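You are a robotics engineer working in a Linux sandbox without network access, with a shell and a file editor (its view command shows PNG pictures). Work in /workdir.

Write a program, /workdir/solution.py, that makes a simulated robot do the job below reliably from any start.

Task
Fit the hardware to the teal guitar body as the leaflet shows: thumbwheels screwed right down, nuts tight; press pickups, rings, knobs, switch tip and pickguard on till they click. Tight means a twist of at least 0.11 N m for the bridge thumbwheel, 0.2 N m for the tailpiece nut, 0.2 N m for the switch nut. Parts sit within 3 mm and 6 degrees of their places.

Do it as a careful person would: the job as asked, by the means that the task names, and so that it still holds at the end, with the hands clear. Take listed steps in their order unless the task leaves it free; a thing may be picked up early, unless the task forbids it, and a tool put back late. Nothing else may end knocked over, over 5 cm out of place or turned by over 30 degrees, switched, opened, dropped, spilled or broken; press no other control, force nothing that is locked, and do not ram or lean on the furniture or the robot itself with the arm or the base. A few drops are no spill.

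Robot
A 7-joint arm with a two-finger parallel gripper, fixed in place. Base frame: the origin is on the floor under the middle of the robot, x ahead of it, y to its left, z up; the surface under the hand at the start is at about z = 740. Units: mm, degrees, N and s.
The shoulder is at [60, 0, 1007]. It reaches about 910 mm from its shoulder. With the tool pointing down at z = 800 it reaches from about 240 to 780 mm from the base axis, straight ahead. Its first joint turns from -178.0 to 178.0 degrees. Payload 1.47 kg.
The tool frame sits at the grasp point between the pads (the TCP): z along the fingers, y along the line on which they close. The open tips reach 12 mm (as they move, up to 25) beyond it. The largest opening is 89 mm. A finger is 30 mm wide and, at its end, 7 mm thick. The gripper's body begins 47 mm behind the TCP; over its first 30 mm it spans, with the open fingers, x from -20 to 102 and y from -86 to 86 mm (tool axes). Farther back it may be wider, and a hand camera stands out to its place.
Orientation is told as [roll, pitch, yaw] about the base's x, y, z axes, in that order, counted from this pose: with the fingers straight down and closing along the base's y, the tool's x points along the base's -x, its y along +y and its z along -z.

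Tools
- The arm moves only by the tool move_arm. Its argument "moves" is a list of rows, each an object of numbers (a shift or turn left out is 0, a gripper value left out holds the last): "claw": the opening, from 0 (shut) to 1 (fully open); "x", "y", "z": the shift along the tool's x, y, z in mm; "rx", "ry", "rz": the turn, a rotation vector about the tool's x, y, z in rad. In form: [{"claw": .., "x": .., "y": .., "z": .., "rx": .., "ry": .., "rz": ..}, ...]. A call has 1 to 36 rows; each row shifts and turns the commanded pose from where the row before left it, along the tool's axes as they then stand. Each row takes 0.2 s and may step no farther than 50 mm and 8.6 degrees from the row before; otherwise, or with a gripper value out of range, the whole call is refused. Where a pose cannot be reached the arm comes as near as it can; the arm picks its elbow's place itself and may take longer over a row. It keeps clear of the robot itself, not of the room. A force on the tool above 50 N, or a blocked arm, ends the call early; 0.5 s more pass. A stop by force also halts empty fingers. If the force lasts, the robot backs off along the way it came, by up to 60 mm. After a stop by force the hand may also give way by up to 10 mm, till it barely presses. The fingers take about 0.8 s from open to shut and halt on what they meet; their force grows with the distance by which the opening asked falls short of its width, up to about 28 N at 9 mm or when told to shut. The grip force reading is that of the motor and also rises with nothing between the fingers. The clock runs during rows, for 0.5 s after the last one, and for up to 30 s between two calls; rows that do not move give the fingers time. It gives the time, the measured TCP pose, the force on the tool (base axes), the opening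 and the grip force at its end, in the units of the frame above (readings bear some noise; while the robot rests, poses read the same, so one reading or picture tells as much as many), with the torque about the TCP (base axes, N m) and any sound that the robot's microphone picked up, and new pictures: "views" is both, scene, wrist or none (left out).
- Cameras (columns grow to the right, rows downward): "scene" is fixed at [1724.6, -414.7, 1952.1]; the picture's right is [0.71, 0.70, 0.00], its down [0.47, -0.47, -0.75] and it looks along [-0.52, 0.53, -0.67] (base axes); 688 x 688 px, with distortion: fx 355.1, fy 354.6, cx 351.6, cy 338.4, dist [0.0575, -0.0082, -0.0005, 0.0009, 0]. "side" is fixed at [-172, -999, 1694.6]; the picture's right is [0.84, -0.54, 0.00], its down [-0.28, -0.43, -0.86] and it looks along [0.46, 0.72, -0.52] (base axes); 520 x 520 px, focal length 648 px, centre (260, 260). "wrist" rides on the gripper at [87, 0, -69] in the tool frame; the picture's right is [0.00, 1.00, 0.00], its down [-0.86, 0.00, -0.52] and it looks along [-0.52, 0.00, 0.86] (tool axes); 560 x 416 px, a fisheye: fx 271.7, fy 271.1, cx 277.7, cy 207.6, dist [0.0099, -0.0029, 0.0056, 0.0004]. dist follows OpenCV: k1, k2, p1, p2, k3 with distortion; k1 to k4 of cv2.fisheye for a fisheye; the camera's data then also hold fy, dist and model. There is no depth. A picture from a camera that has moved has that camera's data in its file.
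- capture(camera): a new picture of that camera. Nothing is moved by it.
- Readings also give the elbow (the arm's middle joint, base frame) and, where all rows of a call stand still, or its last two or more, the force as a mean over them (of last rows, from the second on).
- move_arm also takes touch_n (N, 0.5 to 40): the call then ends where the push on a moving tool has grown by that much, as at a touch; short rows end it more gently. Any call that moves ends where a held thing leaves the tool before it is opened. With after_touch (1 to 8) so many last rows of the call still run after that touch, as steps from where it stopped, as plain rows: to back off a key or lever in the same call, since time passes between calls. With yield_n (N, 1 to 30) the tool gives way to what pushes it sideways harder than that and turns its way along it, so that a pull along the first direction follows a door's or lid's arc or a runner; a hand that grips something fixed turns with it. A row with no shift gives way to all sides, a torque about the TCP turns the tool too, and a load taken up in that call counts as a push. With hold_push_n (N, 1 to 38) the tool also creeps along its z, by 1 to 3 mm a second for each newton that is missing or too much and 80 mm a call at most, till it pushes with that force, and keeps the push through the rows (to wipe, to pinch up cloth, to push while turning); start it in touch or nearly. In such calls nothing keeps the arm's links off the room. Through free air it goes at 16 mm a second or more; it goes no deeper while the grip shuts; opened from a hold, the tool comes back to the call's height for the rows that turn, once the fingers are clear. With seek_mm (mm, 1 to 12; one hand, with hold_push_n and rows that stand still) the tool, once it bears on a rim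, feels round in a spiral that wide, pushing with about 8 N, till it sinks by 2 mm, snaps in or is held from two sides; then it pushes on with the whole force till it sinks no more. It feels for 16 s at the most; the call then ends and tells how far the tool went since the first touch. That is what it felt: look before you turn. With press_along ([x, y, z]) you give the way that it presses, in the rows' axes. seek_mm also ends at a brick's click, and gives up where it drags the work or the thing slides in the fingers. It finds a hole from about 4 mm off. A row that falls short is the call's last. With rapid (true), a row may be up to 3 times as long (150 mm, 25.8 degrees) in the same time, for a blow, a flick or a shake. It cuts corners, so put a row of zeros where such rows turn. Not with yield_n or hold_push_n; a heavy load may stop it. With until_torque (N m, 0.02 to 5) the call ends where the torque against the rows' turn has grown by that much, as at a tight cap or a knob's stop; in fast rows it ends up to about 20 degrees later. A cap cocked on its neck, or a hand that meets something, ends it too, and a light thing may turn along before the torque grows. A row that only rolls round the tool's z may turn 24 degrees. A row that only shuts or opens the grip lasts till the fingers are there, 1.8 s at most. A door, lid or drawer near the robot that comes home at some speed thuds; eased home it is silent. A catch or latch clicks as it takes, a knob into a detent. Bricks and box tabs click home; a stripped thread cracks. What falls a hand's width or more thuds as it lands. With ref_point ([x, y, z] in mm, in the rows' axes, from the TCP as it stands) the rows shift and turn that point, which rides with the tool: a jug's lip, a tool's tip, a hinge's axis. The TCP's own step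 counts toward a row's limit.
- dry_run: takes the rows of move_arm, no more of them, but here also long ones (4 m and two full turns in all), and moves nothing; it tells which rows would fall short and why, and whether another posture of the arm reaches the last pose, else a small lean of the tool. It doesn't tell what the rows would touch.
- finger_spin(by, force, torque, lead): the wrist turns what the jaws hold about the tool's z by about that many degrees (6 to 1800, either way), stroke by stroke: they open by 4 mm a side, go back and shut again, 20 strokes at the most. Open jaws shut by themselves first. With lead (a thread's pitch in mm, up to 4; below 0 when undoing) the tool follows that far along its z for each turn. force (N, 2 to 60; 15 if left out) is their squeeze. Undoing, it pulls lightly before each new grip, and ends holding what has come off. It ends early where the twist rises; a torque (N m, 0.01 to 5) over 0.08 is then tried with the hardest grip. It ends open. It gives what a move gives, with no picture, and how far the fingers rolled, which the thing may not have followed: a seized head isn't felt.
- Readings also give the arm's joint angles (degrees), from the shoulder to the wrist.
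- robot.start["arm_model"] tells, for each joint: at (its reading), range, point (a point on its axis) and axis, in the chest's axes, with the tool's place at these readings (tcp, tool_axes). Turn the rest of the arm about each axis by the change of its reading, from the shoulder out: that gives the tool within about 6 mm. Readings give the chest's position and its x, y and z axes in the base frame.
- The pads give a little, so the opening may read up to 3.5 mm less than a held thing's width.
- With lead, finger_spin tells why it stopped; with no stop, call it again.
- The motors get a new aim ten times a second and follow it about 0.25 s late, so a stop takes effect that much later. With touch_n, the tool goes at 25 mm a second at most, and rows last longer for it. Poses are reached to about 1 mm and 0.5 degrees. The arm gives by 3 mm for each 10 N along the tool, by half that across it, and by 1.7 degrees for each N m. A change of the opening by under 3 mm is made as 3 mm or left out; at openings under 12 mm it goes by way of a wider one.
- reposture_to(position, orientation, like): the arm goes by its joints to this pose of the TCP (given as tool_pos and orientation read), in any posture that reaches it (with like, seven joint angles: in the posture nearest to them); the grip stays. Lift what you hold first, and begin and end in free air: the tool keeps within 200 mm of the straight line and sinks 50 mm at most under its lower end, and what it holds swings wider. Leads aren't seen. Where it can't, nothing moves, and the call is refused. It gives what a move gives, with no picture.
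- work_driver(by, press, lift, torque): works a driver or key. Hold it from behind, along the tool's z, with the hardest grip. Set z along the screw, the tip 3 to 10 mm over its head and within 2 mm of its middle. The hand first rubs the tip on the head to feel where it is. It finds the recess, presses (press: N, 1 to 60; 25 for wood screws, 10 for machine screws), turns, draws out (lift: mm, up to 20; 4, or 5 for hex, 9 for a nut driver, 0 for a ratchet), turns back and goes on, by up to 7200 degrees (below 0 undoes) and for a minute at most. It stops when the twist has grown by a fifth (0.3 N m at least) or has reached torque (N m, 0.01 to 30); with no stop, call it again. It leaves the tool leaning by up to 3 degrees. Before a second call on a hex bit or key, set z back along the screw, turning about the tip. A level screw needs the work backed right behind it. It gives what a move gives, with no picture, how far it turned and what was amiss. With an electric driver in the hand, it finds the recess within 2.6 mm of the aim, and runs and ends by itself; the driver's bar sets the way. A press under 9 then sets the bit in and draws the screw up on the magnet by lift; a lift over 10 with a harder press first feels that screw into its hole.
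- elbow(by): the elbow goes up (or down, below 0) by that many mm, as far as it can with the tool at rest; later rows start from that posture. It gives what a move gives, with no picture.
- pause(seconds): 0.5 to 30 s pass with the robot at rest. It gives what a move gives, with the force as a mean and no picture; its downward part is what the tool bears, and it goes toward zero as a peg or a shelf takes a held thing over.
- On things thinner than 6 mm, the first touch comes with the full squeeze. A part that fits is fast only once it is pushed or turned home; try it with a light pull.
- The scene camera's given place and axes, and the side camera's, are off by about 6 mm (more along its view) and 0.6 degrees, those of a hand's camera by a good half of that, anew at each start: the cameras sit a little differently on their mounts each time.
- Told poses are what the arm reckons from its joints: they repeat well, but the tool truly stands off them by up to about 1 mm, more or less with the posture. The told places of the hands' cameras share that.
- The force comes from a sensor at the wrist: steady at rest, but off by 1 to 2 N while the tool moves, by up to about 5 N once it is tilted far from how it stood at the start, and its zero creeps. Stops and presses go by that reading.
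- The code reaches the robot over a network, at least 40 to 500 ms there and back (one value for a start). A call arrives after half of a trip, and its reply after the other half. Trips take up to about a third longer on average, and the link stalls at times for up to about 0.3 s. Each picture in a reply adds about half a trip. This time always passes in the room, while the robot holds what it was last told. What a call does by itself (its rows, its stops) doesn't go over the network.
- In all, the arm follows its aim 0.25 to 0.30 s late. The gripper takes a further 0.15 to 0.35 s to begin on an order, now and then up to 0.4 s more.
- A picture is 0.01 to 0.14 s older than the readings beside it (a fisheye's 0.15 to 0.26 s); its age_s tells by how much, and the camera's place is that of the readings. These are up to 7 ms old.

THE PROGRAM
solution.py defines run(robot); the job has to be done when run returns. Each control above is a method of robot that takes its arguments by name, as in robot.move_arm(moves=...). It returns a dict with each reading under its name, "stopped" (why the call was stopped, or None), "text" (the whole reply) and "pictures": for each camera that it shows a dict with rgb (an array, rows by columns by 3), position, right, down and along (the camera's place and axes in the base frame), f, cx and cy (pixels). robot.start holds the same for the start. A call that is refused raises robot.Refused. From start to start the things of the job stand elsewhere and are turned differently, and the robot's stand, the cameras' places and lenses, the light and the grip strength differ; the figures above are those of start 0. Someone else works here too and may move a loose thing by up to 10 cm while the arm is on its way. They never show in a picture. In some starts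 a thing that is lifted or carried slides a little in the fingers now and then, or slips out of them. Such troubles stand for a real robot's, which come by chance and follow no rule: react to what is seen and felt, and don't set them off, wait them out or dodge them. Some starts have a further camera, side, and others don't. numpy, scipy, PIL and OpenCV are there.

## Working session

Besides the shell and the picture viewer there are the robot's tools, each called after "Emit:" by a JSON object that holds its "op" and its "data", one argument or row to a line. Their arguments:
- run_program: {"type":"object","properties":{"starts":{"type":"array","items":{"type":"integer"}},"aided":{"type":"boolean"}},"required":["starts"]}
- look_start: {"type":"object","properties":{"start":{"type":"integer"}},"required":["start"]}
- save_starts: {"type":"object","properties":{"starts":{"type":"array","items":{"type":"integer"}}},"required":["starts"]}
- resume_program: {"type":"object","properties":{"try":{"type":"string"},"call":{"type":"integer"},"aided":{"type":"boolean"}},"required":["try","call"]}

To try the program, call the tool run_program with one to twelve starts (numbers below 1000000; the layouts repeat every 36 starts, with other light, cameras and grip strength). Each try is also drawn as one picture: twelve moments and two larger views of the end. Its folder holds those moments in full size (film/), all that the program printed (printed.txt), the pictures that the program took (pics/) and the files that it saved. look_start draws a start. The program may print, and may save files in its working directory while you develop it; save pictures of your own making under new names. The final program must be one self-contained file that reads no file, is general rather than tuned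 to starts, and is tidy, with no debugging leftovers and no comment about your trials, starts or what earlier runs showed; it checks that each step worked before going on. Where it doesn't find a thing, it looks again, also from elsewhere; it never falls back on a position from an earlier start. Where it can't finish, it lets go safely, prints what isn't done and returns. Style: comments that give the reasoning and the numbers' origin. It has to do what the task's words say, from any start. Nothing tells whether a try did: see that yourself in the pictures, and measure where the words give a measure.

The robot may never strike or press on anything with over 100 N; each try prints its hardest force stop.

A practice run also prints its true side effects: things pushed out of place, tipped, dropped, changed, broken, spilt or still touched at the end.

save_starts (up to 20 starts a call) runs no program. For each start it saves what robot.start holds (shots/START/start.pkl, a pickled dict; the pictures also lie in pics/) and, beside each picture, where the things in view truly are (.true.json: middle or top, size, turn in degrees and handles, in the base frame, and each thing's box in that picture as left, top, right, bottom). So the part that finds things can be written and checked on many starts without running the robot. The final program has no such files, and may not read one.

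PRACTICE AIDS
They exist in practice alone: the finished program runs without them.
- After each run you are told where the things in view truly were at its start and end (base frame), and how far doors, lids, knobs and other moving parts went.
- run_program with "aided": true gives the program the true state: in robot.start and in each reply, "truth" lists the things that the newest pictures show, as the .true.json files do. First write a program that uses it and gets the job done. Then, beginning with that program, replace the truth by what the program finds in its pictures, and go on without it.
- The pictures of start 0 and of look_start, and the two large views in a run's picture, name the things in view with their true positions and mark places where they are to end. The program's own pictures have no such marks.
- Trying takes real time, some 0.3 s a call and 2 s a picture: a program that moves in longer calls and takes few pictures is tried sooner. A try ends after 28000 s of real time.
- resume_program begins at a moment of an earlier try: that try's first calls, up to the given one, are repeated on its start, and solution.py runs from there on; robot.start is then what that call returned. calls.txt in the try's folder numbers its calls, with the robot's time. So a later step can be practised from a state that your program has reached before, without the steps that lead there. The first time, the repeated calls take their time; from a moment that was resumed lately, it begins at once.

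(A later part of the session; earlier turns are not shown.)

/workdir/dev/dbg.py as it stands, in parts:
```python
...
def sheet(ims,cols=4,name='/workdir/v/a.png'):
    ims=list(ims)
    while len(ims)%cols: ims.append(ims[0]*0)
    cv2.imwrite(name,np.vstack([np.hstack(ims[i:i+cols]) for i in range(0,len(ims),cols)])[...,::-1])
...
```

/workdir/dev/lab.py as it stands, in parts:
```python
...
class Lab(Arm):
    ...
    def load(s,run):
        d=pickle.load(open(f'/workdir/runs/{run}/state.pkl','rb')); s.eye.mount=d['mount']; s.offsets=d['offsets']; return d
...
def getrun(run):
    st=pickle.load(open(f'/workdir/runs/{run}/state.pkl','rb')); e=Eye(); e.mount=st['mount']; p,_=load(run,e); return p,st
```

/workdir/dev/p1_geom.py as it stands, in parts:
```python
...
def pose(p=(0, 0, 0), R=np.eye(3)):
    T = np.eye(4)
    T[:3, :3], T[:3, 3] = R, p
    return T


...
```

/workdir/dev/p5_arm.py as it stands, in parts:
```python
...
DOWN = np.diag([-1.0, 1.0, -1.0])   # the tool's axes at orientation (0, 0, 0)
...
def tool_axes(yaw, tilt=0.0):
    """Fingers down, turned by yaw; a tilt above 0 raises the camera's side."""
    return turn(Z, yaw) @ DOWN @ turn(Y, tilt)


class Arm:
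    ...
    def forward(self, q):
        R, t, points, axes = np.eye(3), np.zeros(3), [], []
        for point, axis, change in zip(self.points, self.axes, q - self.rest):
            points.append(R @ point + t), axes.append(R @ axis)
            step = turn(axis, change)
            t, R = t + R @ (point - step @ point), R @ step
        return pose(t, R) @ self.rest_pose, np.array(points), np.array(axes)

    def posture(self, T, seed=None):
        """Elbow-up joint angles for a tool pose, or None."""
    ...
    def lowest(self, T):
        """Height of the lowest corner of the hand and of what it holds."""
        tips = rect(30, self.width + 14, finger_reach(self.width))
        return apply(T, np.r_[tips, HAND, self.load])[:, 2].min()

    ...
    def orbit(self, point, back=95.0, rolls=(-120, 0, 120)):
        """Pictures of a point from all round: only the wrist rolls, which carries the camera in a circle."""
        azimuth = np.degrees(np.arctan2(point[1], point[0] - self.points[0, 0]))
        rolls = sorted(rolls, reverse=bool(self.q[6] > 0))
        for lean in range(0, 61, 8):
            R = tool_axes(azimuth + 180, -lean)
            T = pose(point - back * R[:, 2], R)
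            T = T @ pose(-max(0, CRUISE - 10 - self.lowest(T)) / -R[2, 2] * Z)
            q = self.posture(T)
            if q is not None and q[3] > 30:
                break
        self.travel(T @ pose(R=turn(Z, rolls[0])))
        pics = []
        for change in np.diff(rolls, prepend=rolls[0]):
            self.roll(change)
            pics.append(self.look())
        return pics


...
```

```bash
cd /workdir/dev; cat p6_grasp.py lab.py dbg.py; cat ../solution.py
```

```text
from p5_arm import *

# Where the pads may bear: closing axis (None: any diameter), width, and two corners of the middle plane.
HOLDS = {
    "thumbwheel": [(None, 22, (0, 0, 0), (0, 0, 8))],
    "tailpiece nut": [(None, 25, (0, 0, 4), (0, 0, 13))],
    "switch nut": [(None, 26, (0, 0, 0), (0, 0, 9))],
    "knob": [(None, 22.4, (0, 0, 0), (0, 0, 15))],
    "switch tip": [(None, 12, (0, 0, 0), (0, 0, 16))],
    "tailpiece": [(Y, 20, (-26, 0, 0), (26, 0, 13))],
    "bridge": [(Y, 14, (-44, 0, 0), (44, 0, 11.5)), (Z, 13.3, (-29, -3, 6.65), (29, 3, 6.65))],
    "bridge pickup": [(Y, 38, (-32, 0, 2), (32, 0, 24)), (X, 70, (0, -16, 2), (0, 16, 24))],
    "middle pickup": [(Y, 18, (-32, 0, 2), (32, 0, 24)), (X, 70, (0, -6, 2), (0, 6, 24))],
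    "neck pickup": [(Y, 38, (-32, 0, 2), (32, 0, 24)), (X, 70, (0, -16, 2), (0, 16, 24))],
    "ring": [(Y, 50.3, (-41, 0, 0), (41, 0, 8))],
    "control plate": [(Y, 32, (-86, 0, 0), (86, 0, 3))],
    "pickguard": [(Y, 41.5, (-29, 0, 0), (35, 0, 3))],
}


def headroom(T, points, width, opened):
    """How much farther the tool could go along its z before the hand meets one of the points."""
    x, y, z = apply(inv(T), points).T
    y, tip = np.abs(y), max(finger_reach(width), finger_reach(opened))
    room = 99.0
    for x0, x1, y0, y1, front in ((-16, 16, width / 2 - 0.5, opened / 2 + 8, tip + 1),
                                  (-12, 12, width / 2, opened / 2 + 14.5, tip - 15),
                                  (-19, 19, 0, opened / 2 + 28, tip - 33),
                                  (-23, 23, 0, opened / 2 + 44, -25),
                                  (-24, 106, 0, 88, -42),
                                  (-50, 125, 0, 88, -74)):
        under = z[(x > x0) & (x < x1) & (y > y0) & (y < y1)]
        if len(under):
            room = min(room, under.min() - front)
    return room


class Grasp:
    """A way to hold a part: the tool's pose in the part's frame, and what the pads cover."""

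    def __init__(self, G, width, patch, lean):
        self.G, self.width, self.patch, self.lean = G, width, patch, lean

    def backed(self, by):
        return Grasp(self.G @ pose(-max(by, 0) * Z), self.width, self.patch, self.lean)

    def cover(self):
        """The patch's points on the pads, in the tool frame."""
        points = apply(inv(self.G), self.patch)
        return points[(np.abs(points[:, 0]) < 14.1) & (points[:, 2] < finger_reach(self.width) - 0.4)]

    def bite(self):
        """How deep the part reaches in between the pads."""
        points = self.cover()
        if len(points) == 0:
            return 0.0
        return np.minimum(finger_reach(self.width) - points[:, 2], 15 - np.abs(points[:, 0])).max()


def grasps(kind, P, leans):
    """All ways to hold a part that lies at P, as deep as is of use."""
    up = P[:3, :3].T @ Z
    for axis, width, low, high in HOLDS[kind]:
        low, high = np.array(low, float), np.array(high, float)
        patch = np.stack(np.meshgrid(*[np.linspace(a, b, min(int(2 * (b - a)) + 1, 25)) for a, b in zip(low, high)]), -1).reshape(-1, 3)
        if axis is None:
            level = unit(np.cross(Z, up)) if abs(up[2]) < 0.995 else X
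            closings = [turn(Z, a) @ level for a in range(0, 360, 15)]
        else:
            closings = [axis, -axis]
        span = high[0] - low[0]
        for closing in closings:
            if abs(closing @ up) > 0.6:
                continue
            straight = -Z if abs(closing[2]) < 0.5 else -np.sign(up[1]) * Y
            for lean in leans:
                R = np.c_[np.cross(closing, straight), closing, straight] @ turn(Y, lean)
                if R[:, 2] @ up > -0.3:
                    continue
                for slide in np.arange(-(span // 40), span // 40 + 1) * 10:
                    for side in (0, -5, 5, -10, 10) if lean or up[2] < 0.99 else (0,):
                        middle = (low + high) / 2 + slide * X
                        near = patch[np.abs((patch - middle) @ R[:, 0] - side) < 15]
                        depth = min(((near - middle) @ R[:, 2]).max() + 2, 14)
                        yield Grasp(pose(middle + R @ (side, 0, depth - finger_reach(width)), R), width, patch, lean)
"experiment helpers"
import os, time
from p5_arm import *
from dbg import *
class Lab(Arm):
    def __init__(s,robot):
        super().__init__(robot); s.pics=[]; s.n=0; s.verbose=False; s.tag=''
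    def call(s,name,**kw):
        r=super().call(name,**kw); s.n+=1
        if s.verbose or (r['stopped'] and 'as was asked' not in r['stopped']) or s.extra(): s.say(name)
        return r
    def extra(s): return [l for l in s.last['text'].split('\n') if l and not l.startswith(('time_s','tool_pos','orientation','force','mean force','torque','grip','joint','elbow','chest','truth','stops so far')) and 'as was asked' not in l]
    def say(s,tag=''):
        r=s.last; extra=s.extra()
        print(f"#{s.n} {tag} t={r['time_s']:.0f} p={s.T[:3,3]} F={s.force} M={np.array(r['torque'])} w={r['grip_width']} g={r['gripper_force']}",' | '.join(extra)[:420])
    def look(s,tag=None):
        r=s.robot.capture(camera='wrist'); s.n+=1; c=r['pictures']['wrist']; s.truth=r.get('truth')
        pic=Picture(c,s.width,s.eye); told=s.told
        s.offsets.append(np.r_[pic.tool[:3,3]-told[:3,3],rotvec(pic.tool[:3,:3]@told[:3,:3].T)])
        c['width']=s.width; c['tag']=tag or s.tag; c['n']=s.n; c['truth']=s.truth; s.pics.append(c); return pic
    def save(s,**state):
        pickle.dump(s.pics,open('pics.pkl','wb')); pickle.dump(dict(mount=s.eye.mount,offsets=s.offsets,**state),open('state.pkl','wb'))
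    def load(s,run):
        d=pickle.load(open(f'/workdir/runs/{run}/state.pkl','rb')); s.eye.mount=d['mount']; s.offsets=d['offsets']; return d
    def views(s,P,n=3): return s.orbit(np.array(P,float))
    def calibrate(s,B):
        s.tag='cal'; pics=s.orbit(apply(B,(-35,30,0)),125,(-135,-45,45,135)); s.tag=''
        B,q=fit(pics,BODY,B,(14,10,8,6,4,3,2,2),sigma=(20,20,.2,.3,.3,10),eye=s.eye)
        print('body',show(B),q,'mount',show(s.eye.mount)); return B
from p6_grasp import *
import itertools
def surface(shape):
    return shape.points
def ground(P,z,r=260):
    g=np.r_[np.stack(np.meshgrid(np.arange(-60,61,2.),np.arange(-60,61,2.)),-1).reshape(-1,2),np.stack(np.meshgrid(np.arange(-r,r,12.),np.arange(-r,r,12.)),-1).reshape(-1,2)]
    return np.c_[g+P[:2],np.full(len(g),z)]
def multi(pics,kind,centre,Rs):
    s=SHAPES[kind]; mid=(s.points.min(0)+s.points.max(0))/2; out=[]
    for R in Rs:
        out.append(fit(pics,s,pose(np.array(centre,float)-R@mid,R),sigma=(6,6,6,10,10,10)))
    T,q=max(out,key=lambda o:o[1]); print(kind,show(T),'q %.2f'%q,'next %.2f'%sorted([0]+[o[1] for o in out])[-2]); return T
def plan(a,kind,P,src,targets,dst,leans,play=8):
    c=[]
    for g in grasps(kind,P,leans):
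        g=g.backed(-headroom(P@g.G,src,g.width,min(89,g.width+play)))
        if g.bite()<2.4: continue
        c.append((cost(g,P),g))
    c.sort(key=lambda x:x[0]); best=None
    for k,g in c:
        if best and k>best[0]: break
        q=a.posture(P@g.G)
        if q is None or abs(q[6])>155: continue
        for D in targets:
            h=g.backed(-headroom(D@g.G,dst,g.width,g.width+4))
            if h.bite()<2.4: continue
            kk=cost(h,P)+((angle((D@h.G)[:3,2],-Z))/40)**2
            if best and kk>=best[0]-.01: continue
            q=a.posture(D@h.G)
            if q is None or abs(q[6])>155 or abs(q[4])>120 or q[3]>150: continue
            best=(kk,h,D)
    if best: print('plan',kind,len(c),'cost %.2f lean %d bite %.1f'%(best[0],best[1].lean,best[1].bite()),'H',show(inv(best[1].G)))
    return best[1:]
def cost(g,P):
    off=g.cover().mean(0)-apply(inv(g.G),g.patch.mean(0))
    return (angle((P@g.G)[:3,2],-Z)/40)**2+6/g.bite()+np.linalg.norm(off)/20+abs(g.cover()[:,0].mean())/20
def pick(a,kind,P,g,play=8):
    T=P@g.G; a.travel(T@pose(-25*Z)); a.call('move_arm',moves=[{'claw':min(1,(g.width+play)/89)}])
    a.move(T,step=5,touch_n=4); a.call('move_arm',moves=[{'claw':0}]); a.say('gripped '+kind)
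    H=inv(g.G); a.shift(30*Z); pic=a.look('held '+kind)
    Q,q=fit([pic],SHAPES[kind],pic.tool@H,(4,3,2,2),sigma=(1,1,.5,2,2,2)); print('   in hand',show(inv(pic.tool@H)@Q),'q %.2f'%q,'F',a.force)
    return H
def hover(a,kind,H,B,D,up,fitted=()):
    a.travel(shifted(B@D@inv(H),up*Z)); pic=a.look('hover '+kind)
    B2,q=fit([pic],BODY,B,(5,3,2,2),sigma=(3,3,.1,.1,.1,1),others=[(SHAPES[kind],pic.tool@H)]+[(SHAPES[k],B@d) for k,d in fitted])
    Q,q2=fit([pic],SHAPES[kind],pic.tool@H,(4,3,2,2),sigma=(1,1,.5,2,2,2))
    print('   body moved',show(inv(B)@B2),'q %.2f'%q,'in hand',show(inv(pic.tool@H)@Q),'q %.2f'%q2)
    H[:3,3]=(inv(pic.tool)@Q)[:3,3]*(1,.5,0)+H[:3,3]*(0,.5,1); a.move(shifted(B2@D@inv(H),up*Z)); return B2
def where(a,B,H,tag=''): print('   ',tag,'part in body',show(inv(B)@a.T@H),'F',a.force)
def told(a,name): print('    truth',[(t['centre'],t['yaw'],t['tilt']) for t in a.truth if t['name']==name and t['centre'][2]>775])
def getrun(run):
    st=pickle.load(open(f'/workdir/runs/{run}/state.pkl','rb')); e=Eye(); e.mount=st['mount']; p,_=load(run,e); return p,st
import pickle, numpy as np, cv2
from p3_pic import *
np.set_printoptions(precision=2,suppress=True,linewidth=170)
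def load(run,eye=None,name='pics.pkl'):
    eye=eye or Eye(); out=[]
    for c in pickle.load(open(f'/workdir/runs/{run}/{name}','rb')):
        p=Picture(c,c['width'],eye); p.tag=c.get('tag'); p.data=c; out.append(p)
    return out,eye
def lift(im): return np.clip((im/255.)**0.6*270,0,255).astype('uint8')
def draw(pic,items,centre=None,r=None,out=460,text='',dots=True):
    if centre is None: centre=items[0][1][:3,3]
    u,v=pic.project(np.array(centre,float)); 
    if r is None: r=1.15*max(np.abs(pic.project(apply(T,s.points))-(u,v)).max() for s,T in items[:1])+4
    k=out/(2*r); M=np.array([[1/k,0,u-r],[0,1/k,v-r]])
    im=lift(cv2.warpAffine(pic.rgb,M,(out,out),flags=cv2.INTER_CUBIC|cv2.WARP_INVERSE_MAP))
    for s,T in items:
        e=edge_terms(pic,s,T,2)
        if e is None or not dots: continue
        for p,m,f in zip(e['pixels'],e['miss'],e['found']):
            col=(0,255,0) if abs(m)<.8 and f>.5 else (255,0,0)
            q=(p-(u-r,v-r))*k; cv2.circle(im,(int(q[0]*8),int(q[1]*8)),8,col,-1,cv2.LINE_AA,3)
    cv2.putText(im,str(text),(4,16),0,.55,(255,255,0),1,cv2.LINE_AA)
    return im
def sheet(ims,cols=4,name='/workdir/v/a.png'):
    ims=list(ims)
    while len(ims)%cols: ims.append(ims[0]*0)
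    cv2.imwrite(name,np.vstack([np.hstack(ims[i:i+cols]) for i in range(0,len(ims),cols)])[...,::-1])
def plane(pic,T,u0,u1,v0,v1,res,grid=10):
    "picture on the xy plane of T; x right, y up"
    xs=np.arange(u0,u1,res); ys=np.arange(v1,v0,-res)
    P=apply(T,np.stack(np.broadcast_arrays(xs[None,:],ys[:,None],0.),-1))
    im=lift(cv2.remap(pic.rgb,pic.project(P).astype(np.float32),None,cv2.INTER_CUBIC))
    if grid:
        for x in np.arange(np.ceil(u0/grid)*grid,u1,grid):
            for y in np.arange(np.ceil(v0/grid)*grid,v1,grid):
                cv2.circle(im,(int(round((x-u0)/res)),int(round((v1-y)/res))),2 if x==0 or y==0 else 1,(0,255,255) if x==0 or y==0 else (255,0,0),-1)
    return im
def show(T): 
    return np.r_[T[:3,3],Rotation.from_matrix(T[:3,:3]).as_euler('xyz',degrees=True)]
from scipy.spatial import cKDTree
def fitdims(builder,par,insts,reaches=(3,3,2,2,1.5,1.5),fixed=(),sig=1.5,verbose=True):
    "insts: list of [pics,T,sigma6]; poses are updated in place"
    par=dict(par); names=[k for k in par if k not in fixed]; p0=np.array([par[k] for k in names],float); n=len(names)
    for reach in reaches:
        s=builder(**par); D=[]
        for k in names:
            s2=builder(**{**par,k:par[k]+0.013}); nn=cKDTree(s2.points).query(s.points)[1]
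            d=(s2.points[nn]-s.points)/0.013; d[np.linalg.norm(d,axis=1)>6]=0; D.append(d)
        D=np.array(D); rows=[];miss=[];w0=[]; hold=[np.full(n,1/sig**2)]
        for j,(pics,T,sg) in enumerate(insts):
            hold.append(1/(np.array(sg,float)*np.r_[1,1,1,np.radians([1,1,1])])**2)
            for pic in pics:
                e=edge_terms(pic,s,T,reach)
                if e is None: continue
                r=np.zeros((len(e['miss']),n+6*len(insts)))
                r[:,:n]=np.einsum('kni,ni->nk',D[:,e['index']],e['pull']@T[:3,:3])
                r[:,n+6*j:n+6*j+6]=np.c_[e['pull'],np.cross(e['points']-T[:3,3],e['pull'])]
                rows.append(r);miss.append(e['miss']);w0.append(e['found']*e['size'])
        J,miss,w0=map(np.concatenate,(rows,miss,w0)); hold=np.concatenate(hold); step=np.zeros(J.shape[1])
        back=np.zeros(J.shape[1]); back[:n]=p0-[par[k] for k in names]
        for sc in (.6,.5,.4,.4):
            w=w0/(1+((miss-J@step)/(sc*reach))**2)**2
            H=(J.T*w)@J+np.diag(hold); step=np.linalg.solve(H,(J.T*w)@miss+hold*back)
        for i,k in enumerate(names): par[k]+=step[i]
        for j,it in enumerate(insts): it[1]=nudged(it[1],step[n+6*j:n+6*j+6])
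    sd=np.sqrt(np.diag(np.linalg.inv(H)))[:n]
    if verbose: print(' '.join(f'{k}={par[k]:.2f}({e:.2f})' for k,e in zip(names,sd)),'q=%.2f'%((w0*np.exp(-.5*(miss/.8)**2)).sum()/w0.sum()))
    return par
import sys; sys.path.insert(0,'/workdir/dev')
from lab import *
def run(robot):
    a=Lab(robot); tr=robot.start['truth']; sys.stdout=open('log.txt','w',buffering=1); things=list(tr); st={}
    try:
        a.tag='first'; a.look()
        st['B']=B=a.calibrate(pose((tr[0]['centre'][0]+4.2,tr[0]['centre'][1]+2.9,784),turn(Z,tr[0]['yaw']+90)))
        for s in (1,-1):
            for x in (430,630):
                a.tag='survey'; a.orbit(np.array((x,B[1,3]+s*330,745.)),215)
        def merge():
            for c in a.pics:
                for t in c['truth']:
                    if not any(t['name']==u['name'] and np.linalg.norm(np.subtract(t['centre'],u['centre']))<8 for u in things): things.append(t)
        merge(); pl=[t for t in tr if t['name']=='control plate'][0]['centre']
        if not any('guard' in t['name'] for t in things): things.append(dict(name='pickguard',centre=[pl[0]-16,pl[1]-690,761],fake=1))
        todo=sorted([t for t in things if t['name']!='guitar body' and t['centre'][2]<800 and 250<t['centre'][0]<800 and abs(t['centre'][1])<560],key=lambda t:t['centre'][1])
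        print([t['name'] for t in things])
        for k,t in enumerate(todo):
            a.tag=(t['name'],tuple(t['centre'])); a.orbit(np.array(t['centre'],float)+np.r_[np.random.randn(2)*3,0])
    except Exception as e:
        import traceback; traceback.print_exc(file=sys.stdout)
    finally: a.save(things=things,**st)
```

```bash
cd /workdir; cat dev/exp2.py; cat dev/cam.py; ls shots/0 shots/0/pics; python -c "
import pickle
d=pickle.load(open('shots/0/start.pkl','rb'))
for k,v in d.items():
    if k=='pictures':
        for c,p in v.items(): print(c,{a:(b if a!='rgb' else b.shape) for a,b in p.items()})
    else: print(k,v)
"
```

```text
import sys; sys.path.insert(0,'/workdir/dev')
from lab import *
def run(robot):
    a=Lab(robot); tr=robot.start['truth']; S=int(os.getcwd().split('start')[-1]); sys.stdout=open('log.txt','w',buffering=1)
    st=dict(B=a.calibrate(pose((tr[0]['centre'][0]+4.2,tr[0]['centre'][1]+2.9,784),turn(Z,tr[0]['yaw']+90))),fitted=[])
    def bodypts(): 
        B=st['B']; return np.concatenate([ground(B[:3,3]+(-40,0,0),784),apply(B,BODY.points)]+[apply(B@d,SHAPES[k].points) for k,d in st['fitted']]+[ground(apply(B,(-80,90,0)),784,20),ground(apply(B,(-80,-90,0)),784,20),ground(apply(B,(40,100,0)),784,20)])
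    def get(kind,c,Rs,z,D,yaws,leans=(0,),up=26,pics=None):
        P=multi(pics or a.views(np.array(c,float)),kind,c,Rs); B=st['B']
        g,W=plan(a,kind,P,ground(P[:3,3],z),[B@D@pose(R=turn(Z,y)) for y in yaws],bodypts(),leans)
        H=pick(a,kind,P,g); D=inv(B)@W; st['B']=hover(a,kind,H,B,D,up,st['fitted']); st['fitted'].append((kind,D)); st['H']=H; st['w']=g.width
        a.shift(-(up+4)*Z,step=2,touch_n=3); where(a,st['B'],H,'touch')
        if kind in ('thumbwheel','tailpiece nut','switch nut') and (inv(st['B'])@a.T@H)[2,3]>D[2,3]+9:
            a.call('move_arm',moves=[{}]*3,hold_push_n=8,seek_mm=3); where(a,st['B'],H,'seek')
        return H
    def release():
        a.call('move_arm',moves=[{'claw':(st['w']+4)/89}]); a.shift(35*Z); a.look('after')
    def push(n,total=14):
        for k in range(total):
            a.shift(-1.0*Z,still=2); print('      z %.1f'%(inv(st['B'])@a.T@st['H'])[2,3],a.force)
            if a.force[2]>n: break
    def stage(kind,c,Rs,z):
        P=multi(a.views(np.array(c,float)),kind,c,Rs); spot=np.array((400,-60,740.))
        g,D=plan(a,kind,P,ground(P[:3,3],z),[pose(spot,turn(Z,y)) for y in range(0,360,30)],ground(spot,740),range(-105,106,5))
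        H=pick(a,kind,P,g); a.travel(shifted(D@inv(H),10*Z)); a.shift(-14*Z,step=2,touch_n=2); print('   put',show(a.T@H)); a.look('put')
        a.call('move_arm',moves=[{'claw':min(1,(g.width+10)/89)}]); a.move(a.T@pose(-30*Z)); return D
    def spin(tq,lead=1):
        for k in range(3):
            r=a.call('finger_spin',by=1800,force=15,torque=tq,lead=lead); a.say('spin'); 
            if 'twist' in r['text']: break
    def press(top,w=0,yaw=None,at=(0,0)):
        kind,D=st['fitted'][-1]; W=st['B']@D; R=a.T[:3,:3] if yaw is None else tool_axes(yaw); a.call('move_arm',moves=[{'claw':w/89}])
        T=pose(apply(W,(*at,top))+(finger_reach(w)+8)*Z,R); a.move(T); a.shift(-14*Z,step=2,touch_n=2)
        z=lambda: apply(inv(st['B']),a.T[:3,3])[2]-finger_reach(w)
        print('    press touch, tips at %.1f'%z())
        for k in range(14):
            a.shift(-2*Z,step=1,still=1); print('      %.1f'%z(),a.force,end='')
            if a.force[2]>43: break
        a.shift(28*Z); a.shift(-14*Z,step=2,touch_n=2); print('\n    again touch, tips at %.1f'%z()); a.shift(30*Z); a.look('pressed')
    RY=lambda y:[turn(Z,y)]; ROUND=range(0,360,45)
    try:
      if S==0:
        get('thumbwheel',(485,365,752),RY(0),748,pose((-37,73,3)),[-100]); spin(.15); a.look(); told(a,'bridge thumbwheel')
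        a.call('move_arm',moves=[{'claw':0}]); a.say('shut')
        for k in range(12): a.call('move_arm',moves=[{'rz':.05},{}]); print('    tq',a.last['torque'][2],a.width)
        a.look(); told(a,'bridge thumbwheel')
        for k in range(16): a.call('move_arm',moves=[{'rz':-.05},{}]); print('    tq',a.last['torque'][2],a.width)
        a.look(); told(a,'bridge thumbwheel')
      if S==36:
        get('knob',(538,365,757),RY(0),748,pose((-94,77,5)),ROUND,up=20); release(); told(a,'dome knob'); press(18); told(a,'dome knob')
        get('ring',(612,-280,752),RY(0),748,pose((0,25,0)),[0,180],up=24); release(); press(8,41); told(a,'pickup ring')
      if S==72:
        get('bridge pickup',(512,-315,761),RY(0),748,pose((0,25,-11.3)),[0,180],up=20); release(); press(27.5); told(a,'bridge pickup')
        get('ring',(612,-280,752),RY(0),748,pose((0,25,0)),[0,180],up=24); release(); press(8,41); told(a,'pickup ring')
      if S==108:
        get('control plate',(718,365,757.5),[turn(Z,90),turn(Z,-90)],748,pose((-94,49,0),turn(Z,90)),[0],(0,15,-15,30,-30,45,-45),up=32); release(); told(a,'control plate')
        get('switch nut',(485,303,752),RY(0),748,pose((-94,-15,3)),ROUND,up=30); spin(.27); a.look(); told(a,'switch nut')
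        a.call('move_arm',moves=[{'claw':0}]); a.say('shut')
        for k in range(12): a.call('move_arm',moves=[{'rz':.05},{}]); print('    tq',a.last['torque'][2],a.width)
      if S==144:
        D=stage('switch tip',(625,308,754),[turn(Z,y)@turn(X,90) for y in range(0,360,30)],748)
        get('switch tip',D[:3,3]+10*Z,RY(0),740,pose((-94,-15,15)),ROUND,up=20); release(); told(a,'switch tip'); press(20); told(a,'switch tip')
      if S==180:
        c=np.array((703.5,-325,761.)); get('pickguard',c,RY(90),748,pose((-79,-93,8.3),turn(Z,90)),[0],(0,15,-15,30,-30,45,-45),up=24); release(); press(3,0,90)
        a.views(apply(st['B'],(-79,-93,8)),3)
        a.travel(viewpoint(apply(st['B'],(-79,-93,5)),180,150,50)); a.look('under')
      if S==216:
        D=stage('middle pickup',(497,-235,757),[turn(Z,172)@turn(X,s) for s in (90,-90)],748)
        get('middle pickup',D[:3,3]+13.5*Z,[D[:3,:3]],740,pose((0,-32,-11.3)),[0,180],up=20); release(); press(27); told(a,'middle pickup')
    except Exception as e:
        import traceback; traceback.print_exc(file=sys.stdout)
    finally: a.save(**st)
import numpy as np, cv2, pickle, json
def rays(c,uv):
    uv=np.asarray(uv,float).reshape(-1,2)
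    x=(uv[:,0]-c['cx'])/c['f']; y=(uv[:,1]-c['cy'])/c.get('fy',c['f'])
    m=c.get('model')
    if m=='fisheye':
        td=np.hypot(x,y); t=td.copy(); k=c['dist']
        for _ in range(8):
            t2=t*t; t=td/(1+t2*(k[0]+t2*(k[1]+t2*(k[2]+t2*k[3]))))
        s=np.sin(t)/np.maximum(td,1e-9); d=np.c_[x*s,y*s,np.cos(t)]
    elif m=='radial':
        p=cv2.undistortPoints(np.c_[x,y].reshape(-1,1,2),np.eye(3),np.array(c['dist'],float)).reshape(-1,2); d=np.c_[p,np.ones(len(p))]
    else: d=np.c_[x,y,np.ones(len(x))]
    d=d@np.array([c['right'],c['down'],c['along']]); return d/np.linalg.norm(d,axis=1)[:,None]
def proj(c,P):
    P=np.asarray(P,float); sh=P.shape[:-1]; P=P.reshape(-1,3)
    q=(P-np.array(c['position']))@np.array([c['right'],c['down'],c['along']]).T
    m=c.get('model')
    if m=='fisheye':
        r=np.hypot(q[:,0],q[:,1]); t=np.arctan2(r,q[:,2]); k=c['dist']; t2=t*t
        s=t*(1+t2*(k[0]+t2*(k[1]+t2*(k[2]+t2*k[3]))))/np.maximum(r,1e-9); x=q[:,0]*s; y=q[:,1]*s
    else:
        x=q[:,0]/q[:,2]; y=q[:,1]/q[:,2]
        if m=='radial':
            k=c['dist']; r2=x*x+y*y; g=1+k[0]*r2+k[1]*r2*r2+k[4]*r2**3
            x,y=x*g+2*k[2]*x*y+k[3]*(r2+2*x*x), y*g+k[2]*(r2+2*y*y)+2*k[3]*x*y
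    return np.stack([c['cx']+c['f']*x,c['cy']+c.get('fy',c['f'])*y],-1).reshape(*sh,2)
def onz(c,uv,z):
    d=rays(c,uv); p=np.array(c['position']); return p+d*((z-p[2])/d[:,2])[:,None]
def ortho(c,x0,x1,y0,y1,z,res):
    # picture: up = +x, left = +y
    xs=np.arange(x1,x0,-res); ys=np.arange(y1,y0,-res)
    P=np.stack(np.broadcast_arrays(xs[:,None],ys[None,:],z),-1)
    uv=proj(c,P).astype(np.float32)
    return cv2.remap(c['rgb'],uv[...,0],uv[...,1],cv2.INTER_CUBIC)
shots/0:
pics
start.pkl

shots/0/pics:
000_scene.json
000_scene.png
000_scene.true.json
000_side.json
000_side.png
000_side.true.json
000_wrist.json
000_wrist.png
000_wrist.true.json
stopped None
text time_s: 0.0
tool_pos: [393.1, -30.0, 1056.4]
orientation: [0.0, 0.0, 0.0]
force: [0.0, 0.2, 0.1]
torque: [-0.03, 0.0, 0.0]
grip_width: 88.8
gripper_force: 0.1
joint angles: [70.5, -54.0, -47.7, 125.7, -37.0, 95.7, -146.6]
elbow: [23.8, -217.1, 1207.9]
chest position: [-0.1, -0.0, 1007.0]
chest axes: [[1.0, -0.0004, 0.0], [0.0004, 1.0, 0.0], [0.0, 0.0, 1.0]]
time_s 0.0
tool_pos [393.1, -30.0, 1056.4]
orientation [0.0, 0.0, 0.0]
force [0.0, 0.2, 0.1]
torque [-0.03, 0.0, 0.0]
grip_width 88.8
gripper_force 0.1
joint angles [70.5, -54.0, -47.7, 125.7, -37.0, 95.7, -146.6]
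elbow [23.8, -217.1, 1207.9]
chest position [-0.1, -0.0, 1007.0]
chest axes [[1.0, -0.0004, 0.0], [0.0004, 1.0, 0.0], [0.0, 0.0, 1.0]]
scene {'position': array([1724.6, -414.7, 1952.1]), 'right': array([0.7103, 0.7039, 0.    ]), 'down': array([ 0.4694, -0.4737, -0.7451]), 'along': array([-0.5245,  0.5293, -0.6669]), 'f': 355.1, 'cx': 351.6, 'cy': 338.4, 'fy': 354.6, 'dist': array([ 0.0575, -0.0082, -0.0005,  0.0009,  0.    ]), 'model': 'radial', 'age_s': 0.074, 'rgb': (688, 688, 3)}
wrist {'position': array([ 306.9,  -29.5, 1125.8]), 'right': array([4.e-04, 1.e+00, 0.e+00]), 'down': array([ 8.556e-01, -4.000e-04,  5.178e-01]), 'along': array([ 5.178e-01, -2.000e-04, -8.556e-01]), 'f': 271.7, 'cx': 277.7, 'cy': 207.6, 'fy': 271.1, 'dist': array([ 0.0099, -0.0029,  0.0056,  0.0004]), 'model': 'fisheye', 'age_s': 0.247, 'rgb': (416, 560, 3)}
side {'position': array([-172. , -999. , 1694.6]), 'right': array([ 0.8411, -0.5409,  0.    ]), 'down': array([-0.2795, -0.4345, -0.8562]), 'along': array([ 0.4631,  0.7201, -0.5167]), 'f': 648.4, 'cx': 260.0, 'cy': 260.0, 'age_s': 0.11, 'rgb': (520, 520, 3)}
arm_model {'at': [70.5, -54.0, -47.73, 125.72, -36.99, 95.66, -146.65], 'range': [[-175.0, 175.0], [-116.0, 118.0], [-175.0, 175.0], [-3.0, 181.0], [-175.0, 175.0], [-95.0, 178.0], [-175.0, 175.0]], 'point': [[60.0, 0.0, 0.0], [60.0, 0.0, 0.0], [-19.1, -223.4, 172.2], [24.4, -216.8, 200.8], [329.6, -71.7, 296.2], [329.6, -71.7, 296.2], [393.1, -29.9, 199.2]], 'axis': [[0.0, 0.0, 1.0], [-0.9426, 0.3338, 0.0], [-0.2701, -0.7626, 0.5878], [-0.4889, 0.6346, 0.5986], [0.8311, 0.5472, 0.0987], [-0.5499, 0.8352, -0.0001], [0.0001, -0.0001, -1.0]], 'slides': [False, False, False, False, False, False, False], 'tcp': [393.1, -29.9, 49.4], 'tool_axes': [[-1.0, -0.0002, -0.0001], [-0.0002, 1.0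, -0.0001], [0.0001, -0.0001, -1.0]]}
```

View /workdir/start0/pics/000_wrist.png

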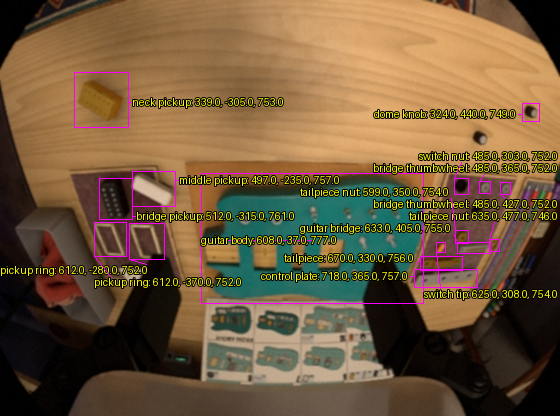

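View /workdir/start0/pics/000_side.png

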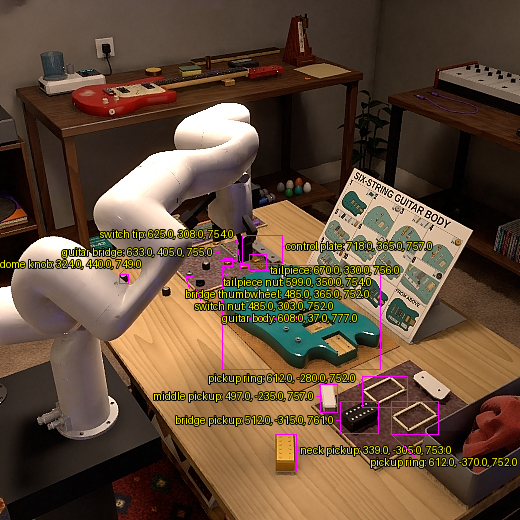

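```bash
cd /workdir/dev; cat > mock.py <<'EOF'
"kinematic stand-in for the robot"
import pickle, copy
from p5_arm import *
class Refused(Exception): pass
class Mock:
    Refused=Refused
    def __init__(s,n=0):
        s.start=pickle.load(open(f'/workdir/shots/{n}/start.pkl','rb')); s.k=Arm(s); s.k.limits=s.k.limits+(-3,3)
        s.q=np.array(s.start['joint angles'],float); s.T=s.k.told; s.w=89.; s.t=0; s.low=1e9; s.path=[]
    def reply(s,stopped=None):
        return {'stopped':stopped,'text':'','time_s':s.t,'tool_pos':s.T[:3,3].tolist(),'orientation':Rotation.from_matrix(s.T[:3,:3]@DOWN).as_euler('xyz',degrees=True).tolist(),'force':[0,0,0],'torque':[0,0,0],'grip_width':s.w,'gripper_force':0,'joint angles':s.q.tolist()}
    def move_arm(s,moves,**kw):
        assert 1<=len(moves)<=36
        for m in moves:
            if 'claw' in m: s.w=89*m['claw']
            s.T=s.T@pose([m.get(k,0) for k in 'xyz'],cv2.Rodrigues(np.array([m.get(k,0.) for k in ('rx','ry','rz')],float))[0])
            q=s.k.posture(s.T,s.q); s.t+=.2
            if q is None: raise RuntimeError('row out of reach %s %s'%(s.T[:3,3],s.q))
            s.q=q; s.path.append(s.T)
        s.t+=.8; return s.reply()
    def reposture_to(s,position,orientation,like):
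        T=pose(position,Rotation.from_euler('xyz',orientation,degrees=True).as_matrix()@DOWN); q=s.k.posture(T,np.array(like))
        if q is None: raise Refused('no')
        s.path+=[s.k.forward(x)[0] for x in np.linspace(s.q,q,12)]
        s.t+=1+np.abs(q-s.q).max()/45; s.q=q; s.T=T; return s.reply()
    def capture(s,camera):
        c=dict(s.start['pictures']['wrist']); C=s.T@MOUNT
        c.update(position=C[:3,3],right=C[:3,0],down=C[:3,1],along=C[:3,2]); return {'pictures':{'wrist':c}}
EOF
cat > /tmp/t1.py <<'EOF'
import sys; sys.path.insert(0,'/workdir/dev')
from mock import *
import traceback
np.set_printoptions(precision=1,suppress=True,linewidth=170)
a=Arm(Mock(1)); rng=np.random.default_rng(0); bad=0
for k in range(150):
    p=np.array([rng.uniform(300,790),rng.uniform(-540,540),750]); back=rng.choice([95,215])
    try: a.orbit(p,back)
    except Exception as e:
        bad+=1; print(p,back,repr(e)[:60],traceback.extract_tb(e.__traceback__)[-2].name,a.q); a=Arm(Mock(1))
print(bad)
EOF
time python /tmp/t1.py; grep -h -B1 -A12 Traceback /workdir/runs/014_start37/log.txt | head -30
```

```text
[747.3 115.2 750. ] 215 Trouble('a pose is out of reach') swing [  53.3    1.2    0.5  137.3   -0.    41.5 -120. ]
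[566.4 469.9 750. ] 215 Trouble('a pose is out of reach') swing [  72.1  -39.6  -35.5  120.5  -21.7   93.3 -137.9]
[ 699.8 -537.   750. ] 95 Trouble('a pose is out of reach') swing [  72.1  -39.6  -35.5  120.5  -21.7   93.3 -137.9]
[ 757.7 -153.6  750. ] 215 Trouble('a pose is out of reach') swing [   2.7  -14.6   -4.6  132.5   -1.3   62.1 -118.9]
[ 736.2 -294.7  750. ] 215 Trouble('a pose is out of reach') swing [ -13.2   -8.7   -2.7  126.8   -0.5   61.9 -119.6]
[765.  -43.2 750. ] 215 Trouble('a pose is out of reach') swing [  12.9    9.1    3.3  127.2   -0.8   43.6 -119.4]
[754.4 505.4 750. ] 215 Trouble('a pose is out of reach') swing [  45.3  -15.9   -5.   133.6   -1.6   62.2 -118.7]
[723.2 519.7 750. ] 95 Trouble('a pose is out of reach') swing [  72.1  -39.6  -35.5  120.5  -21.7   93.3 -137.9]
[ 769.  -379.3  750. ] 215 Trouble('a pose is out of reach') swing [  72.1  -39.6  -35.5  120.5  -21.7   93.3 -137.9]
[736.1 348.2 750. ] 215 Trouble('a pose is out of reach') swing [  72.1  -39.6  -35.5  120.5  -21.7   93.3 -137.9]
[ 752.5 -252.6  750. ] 215 Trouble('a pose is out of reach') swing [-27.7  16.7  -4.2  96.    1.3  67.3 119.1]
[ 601.  -509.4  750. ] 215 Trouble('a pose is out of reach') swing [  51.2  -21.    -6.6  138.    -2.7   62.8 -117.7]
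[ 712.2 -468.   750. ] 95 Trouble('a pose is out of reach') swing [  38.8   48.9    7.6   65.1   -6.3   66.3 -117. ]
[ 769.9 -141.   750. ] 215 Trouble('a pose is out of reach') swing [ 41.6  17.5  -4.3  95.    1.4  67.6 119.1]
[ 745.9 -493.5  750. ] 215 Trouble('a pose is out of reach') swing [  -8.1  -28.3   -8.8  143.6   -4.6   64.5 -115.9]
[644.3 479.3 750. ] 215 Trouble('a pose is out of reach') swing [-17.3  34.3  -7.9  89.9   5.4  56.2 116.7]
[ 723.7 -475.8  750. ] 95 Trouble('a pose is out of reach') swing [  72.1  -39.6  -35.5  120.5  -21.7   93.3 -137.9]
[778.5 297.7 750. ] 95 Trouble('a pose is out of reach') swing [ -8.7   3.5  -1.4 134.5   0.1  42.  119.9]
[753.6 268.1 750. ] 215 Trouble('a pose is out of reach') swing [ 19.1  42.7  -6.   56.1   4.1  81.4 118.2]
[ 721.7 -273.1  750. ] 215 Trouble('a pose is out of reach') swing [  72.1  -39.6  -35.5  120.5  -21.7   93.3 -137.9]
[ 580.  -533.1  750. ] 215 Trouble('a pose is out of reach') swing [ 65.6  24.2  -5.4  85.3   2.3  70.6 118.6]
[779.4  97.1 750. ] 215 Trouble('a pose is out of reach') swing [  72.1  -39.6  -35.5  120.5  -21.7   93.3 -137.9]
[595.1 499.4 750. ] 95 Trouble('a pose is out of reach') swing [  22.4  -24.2   -7.6  140.6   -3.5   63.5 -117. ]
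[ 655.7 -445.2  750. ] 95 Trouble('a pose is out of reach') swing [ -12.1  -23.6   -7.4  140.1   -3.3   63.3 -117.1]
[747.2 287.2 750. ] 95 Trouble('a pose is out of reach') swing [ 49.4  30.7  -7.7  95.6   4.9  54.  116.9]
[ 748.5 -402.4  750. ] 215 Trouble('a pose is out of reach') swing [  72.1  -39.6  -35.5  120.5  -21.7   93.3 -137.9]
[ 686.9 -439.8  750. ] 215 Trouble('a pose is out of reach') swing [  -8.4   23.6    5.3   86.2   -2.3   70.3 -118.6]
[539.5 527.8 750. ] 215 Trouble('a pose is out of reach') swing [-27.7  29.9  -5.9  76.8   3.1  73.5 118.3]
[781.1 371.3 750. ] 95 Trouble('a pose is out of reach') swing [  26.3   50.2    7.5   62.8   -6.2   67.3 -117.1]
[780.  511.9 750. ] 95 Trouble('a pose is out of reach') swing [  72.1  -39.6  -35.5  120.5  -21.7   93.3 -137.9]
[ 788.5 -161.4  750. ] 215 Trouble('a pose is out of reach') swing [  8.7  41.5  -8.   77.8   6.1  61.1 116.7]
[ 762.4 -324.8  750. ] 95 Trouble('a pose is out of reach') swing [ -23.    -2.3   -0.7  119.9   -0.    62.4 -120. ]
[732.9 312.4 750. ] 95 Trouble('a pose is out of reach') swing [-56.9  -4.9   1.5 122.8   0.2  62.1 119.9]
[ 752.6 -375.8  750. ] 95 Trouble('a pose is out of reach') swing [ 52.7  52.9  -5.1  38.4   4.1  88.8 118.7]
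[ 641.1 -392.5  750. ] 215 Trouble('a pose is out of reach') swing [  72.1  -39.6  -35.5  120.5  -21.7   93.3 -137.9]
[ 778.  -423.9  750. ] 95 Trouble('a pose is out of reach') swing [ 10.1 -31.7  10.4 166.9   7.8  44.6 114.2]
36
body [613.66 -74.44 783.99  -0.02   0.33   0.11] 0.7735557183070961 mount [ 90.26  -0.28 -75.18 -31.44   0.21  89.99]
Traceback (most recent call last):
  File "solution.py", line 10, in run
    a.tag='survey'; a.orbit(np.array((x,B[1,3]+s*330,745.)),215)
                    ~~~~~~~^^^^^^^^^^^^^^^^^^^^^^^^^^^^^^^^^^^^^
  File "/workdir/dev/p5_arm.py", line 182, in orbit
    self.travel(T @ pose(R=turn(Z, rolls[0])))
    ~~~~~~~~~~~^^^^^^^^^^^^^^^^^^^^^^^^^^^^^^^
  File "/workdir/dev/p5_arm.py", line 158, in travel
    self.swing(T)
    ~~~~~~~~~~^^^
  File "/workdir/dev/p5_arm.py", line 140, in swing
    start, end = self.raised(self.T, floor), self.raised(T, floor)
                                             ~~~~~~~~~~~^^^^^^^^^^
real	0m2.811s
user	0m2.673s
sys	0m0.276s
```

```bash
cd /workdir/dev; cat > /tmp/t2.py <<'EOF'
import sys; sys.path.insert(0,'/workdir/dev')
from mock import *
np.set_printoptions(precision=1,suppress=True,linewidth=170)
a=Arm(Mock(1))
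p=np.array([721.7,-273.1,750.]); az=np.degrees(np.arctan2(p[1],p[0]-60))
for lean in range(0,61,8):
    R=tool_axes(az+180,-lean); T=pose(p-215*R[:,2],R); print(lean,T[:3,3],R[:,2],a.lowest(T),a.posture(T))
EOF
python /tmp/t2.py
```

```text
0 [ 721.7 -273.1  965. ] [ 0.  0. -1.] 953.1823866774206 None
8 [ 749.4 -284.5  962.9] [-0.1  0.1 -1. ] 949.1174331429512 None
16 [ 776.5 -295.7  956.7] [-0.3  0.1 -1. ] 941.1768852650775 None
24 [ 802.5 -306.5  946.4] [-0.4  0.2 -0.9] 929.515296776003 None
32 [ 827.  -316.6  932.3] [-0.5  0.2 -0.8] 914.3596472308071 None
40 [ 849.4 -325.8  914.7] [-0.6  0.2 -0.8] 885.1393079091453 None
48 [ 869.4 -334.1  893.9] [-0.7  0.3 -0.7] 849.5114466673266 None
56 [ 886.5 -341.1  870.2] [-0.8  0.3 -0.6] 811.33220995449 None
```

```bash
cd /workdir/dev; sed -i 's/R = tool_axes(azimuth + 180, -lean)/R = tool_axes(azimuth + 180, lean)/' p5_arm.py; python /tmp/t1.py; cat > /tmp/t3.py <<'EOF'
import sys; sys.path.insert(0,'/workdir/dev')
from lab import *
pics,st=getrun('014_start41')
print([ (p.tag if isinstance(p.tag,str) else p.tag[0]) for p in pics])
S=[p for p in pics if p.tag=='survey']
sheet([p.rgb for p in S[:6]],3)
EOF
python /tmp/t3.py
```

```text
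0
['first', 'cal', 'cal', 'cal', 'cal', 'survey', 'survey', 'survey', 'survey', 'survey', 'survey', 'survey', 'survey', 'survey', 'survey', 'survey', 'survey']
```

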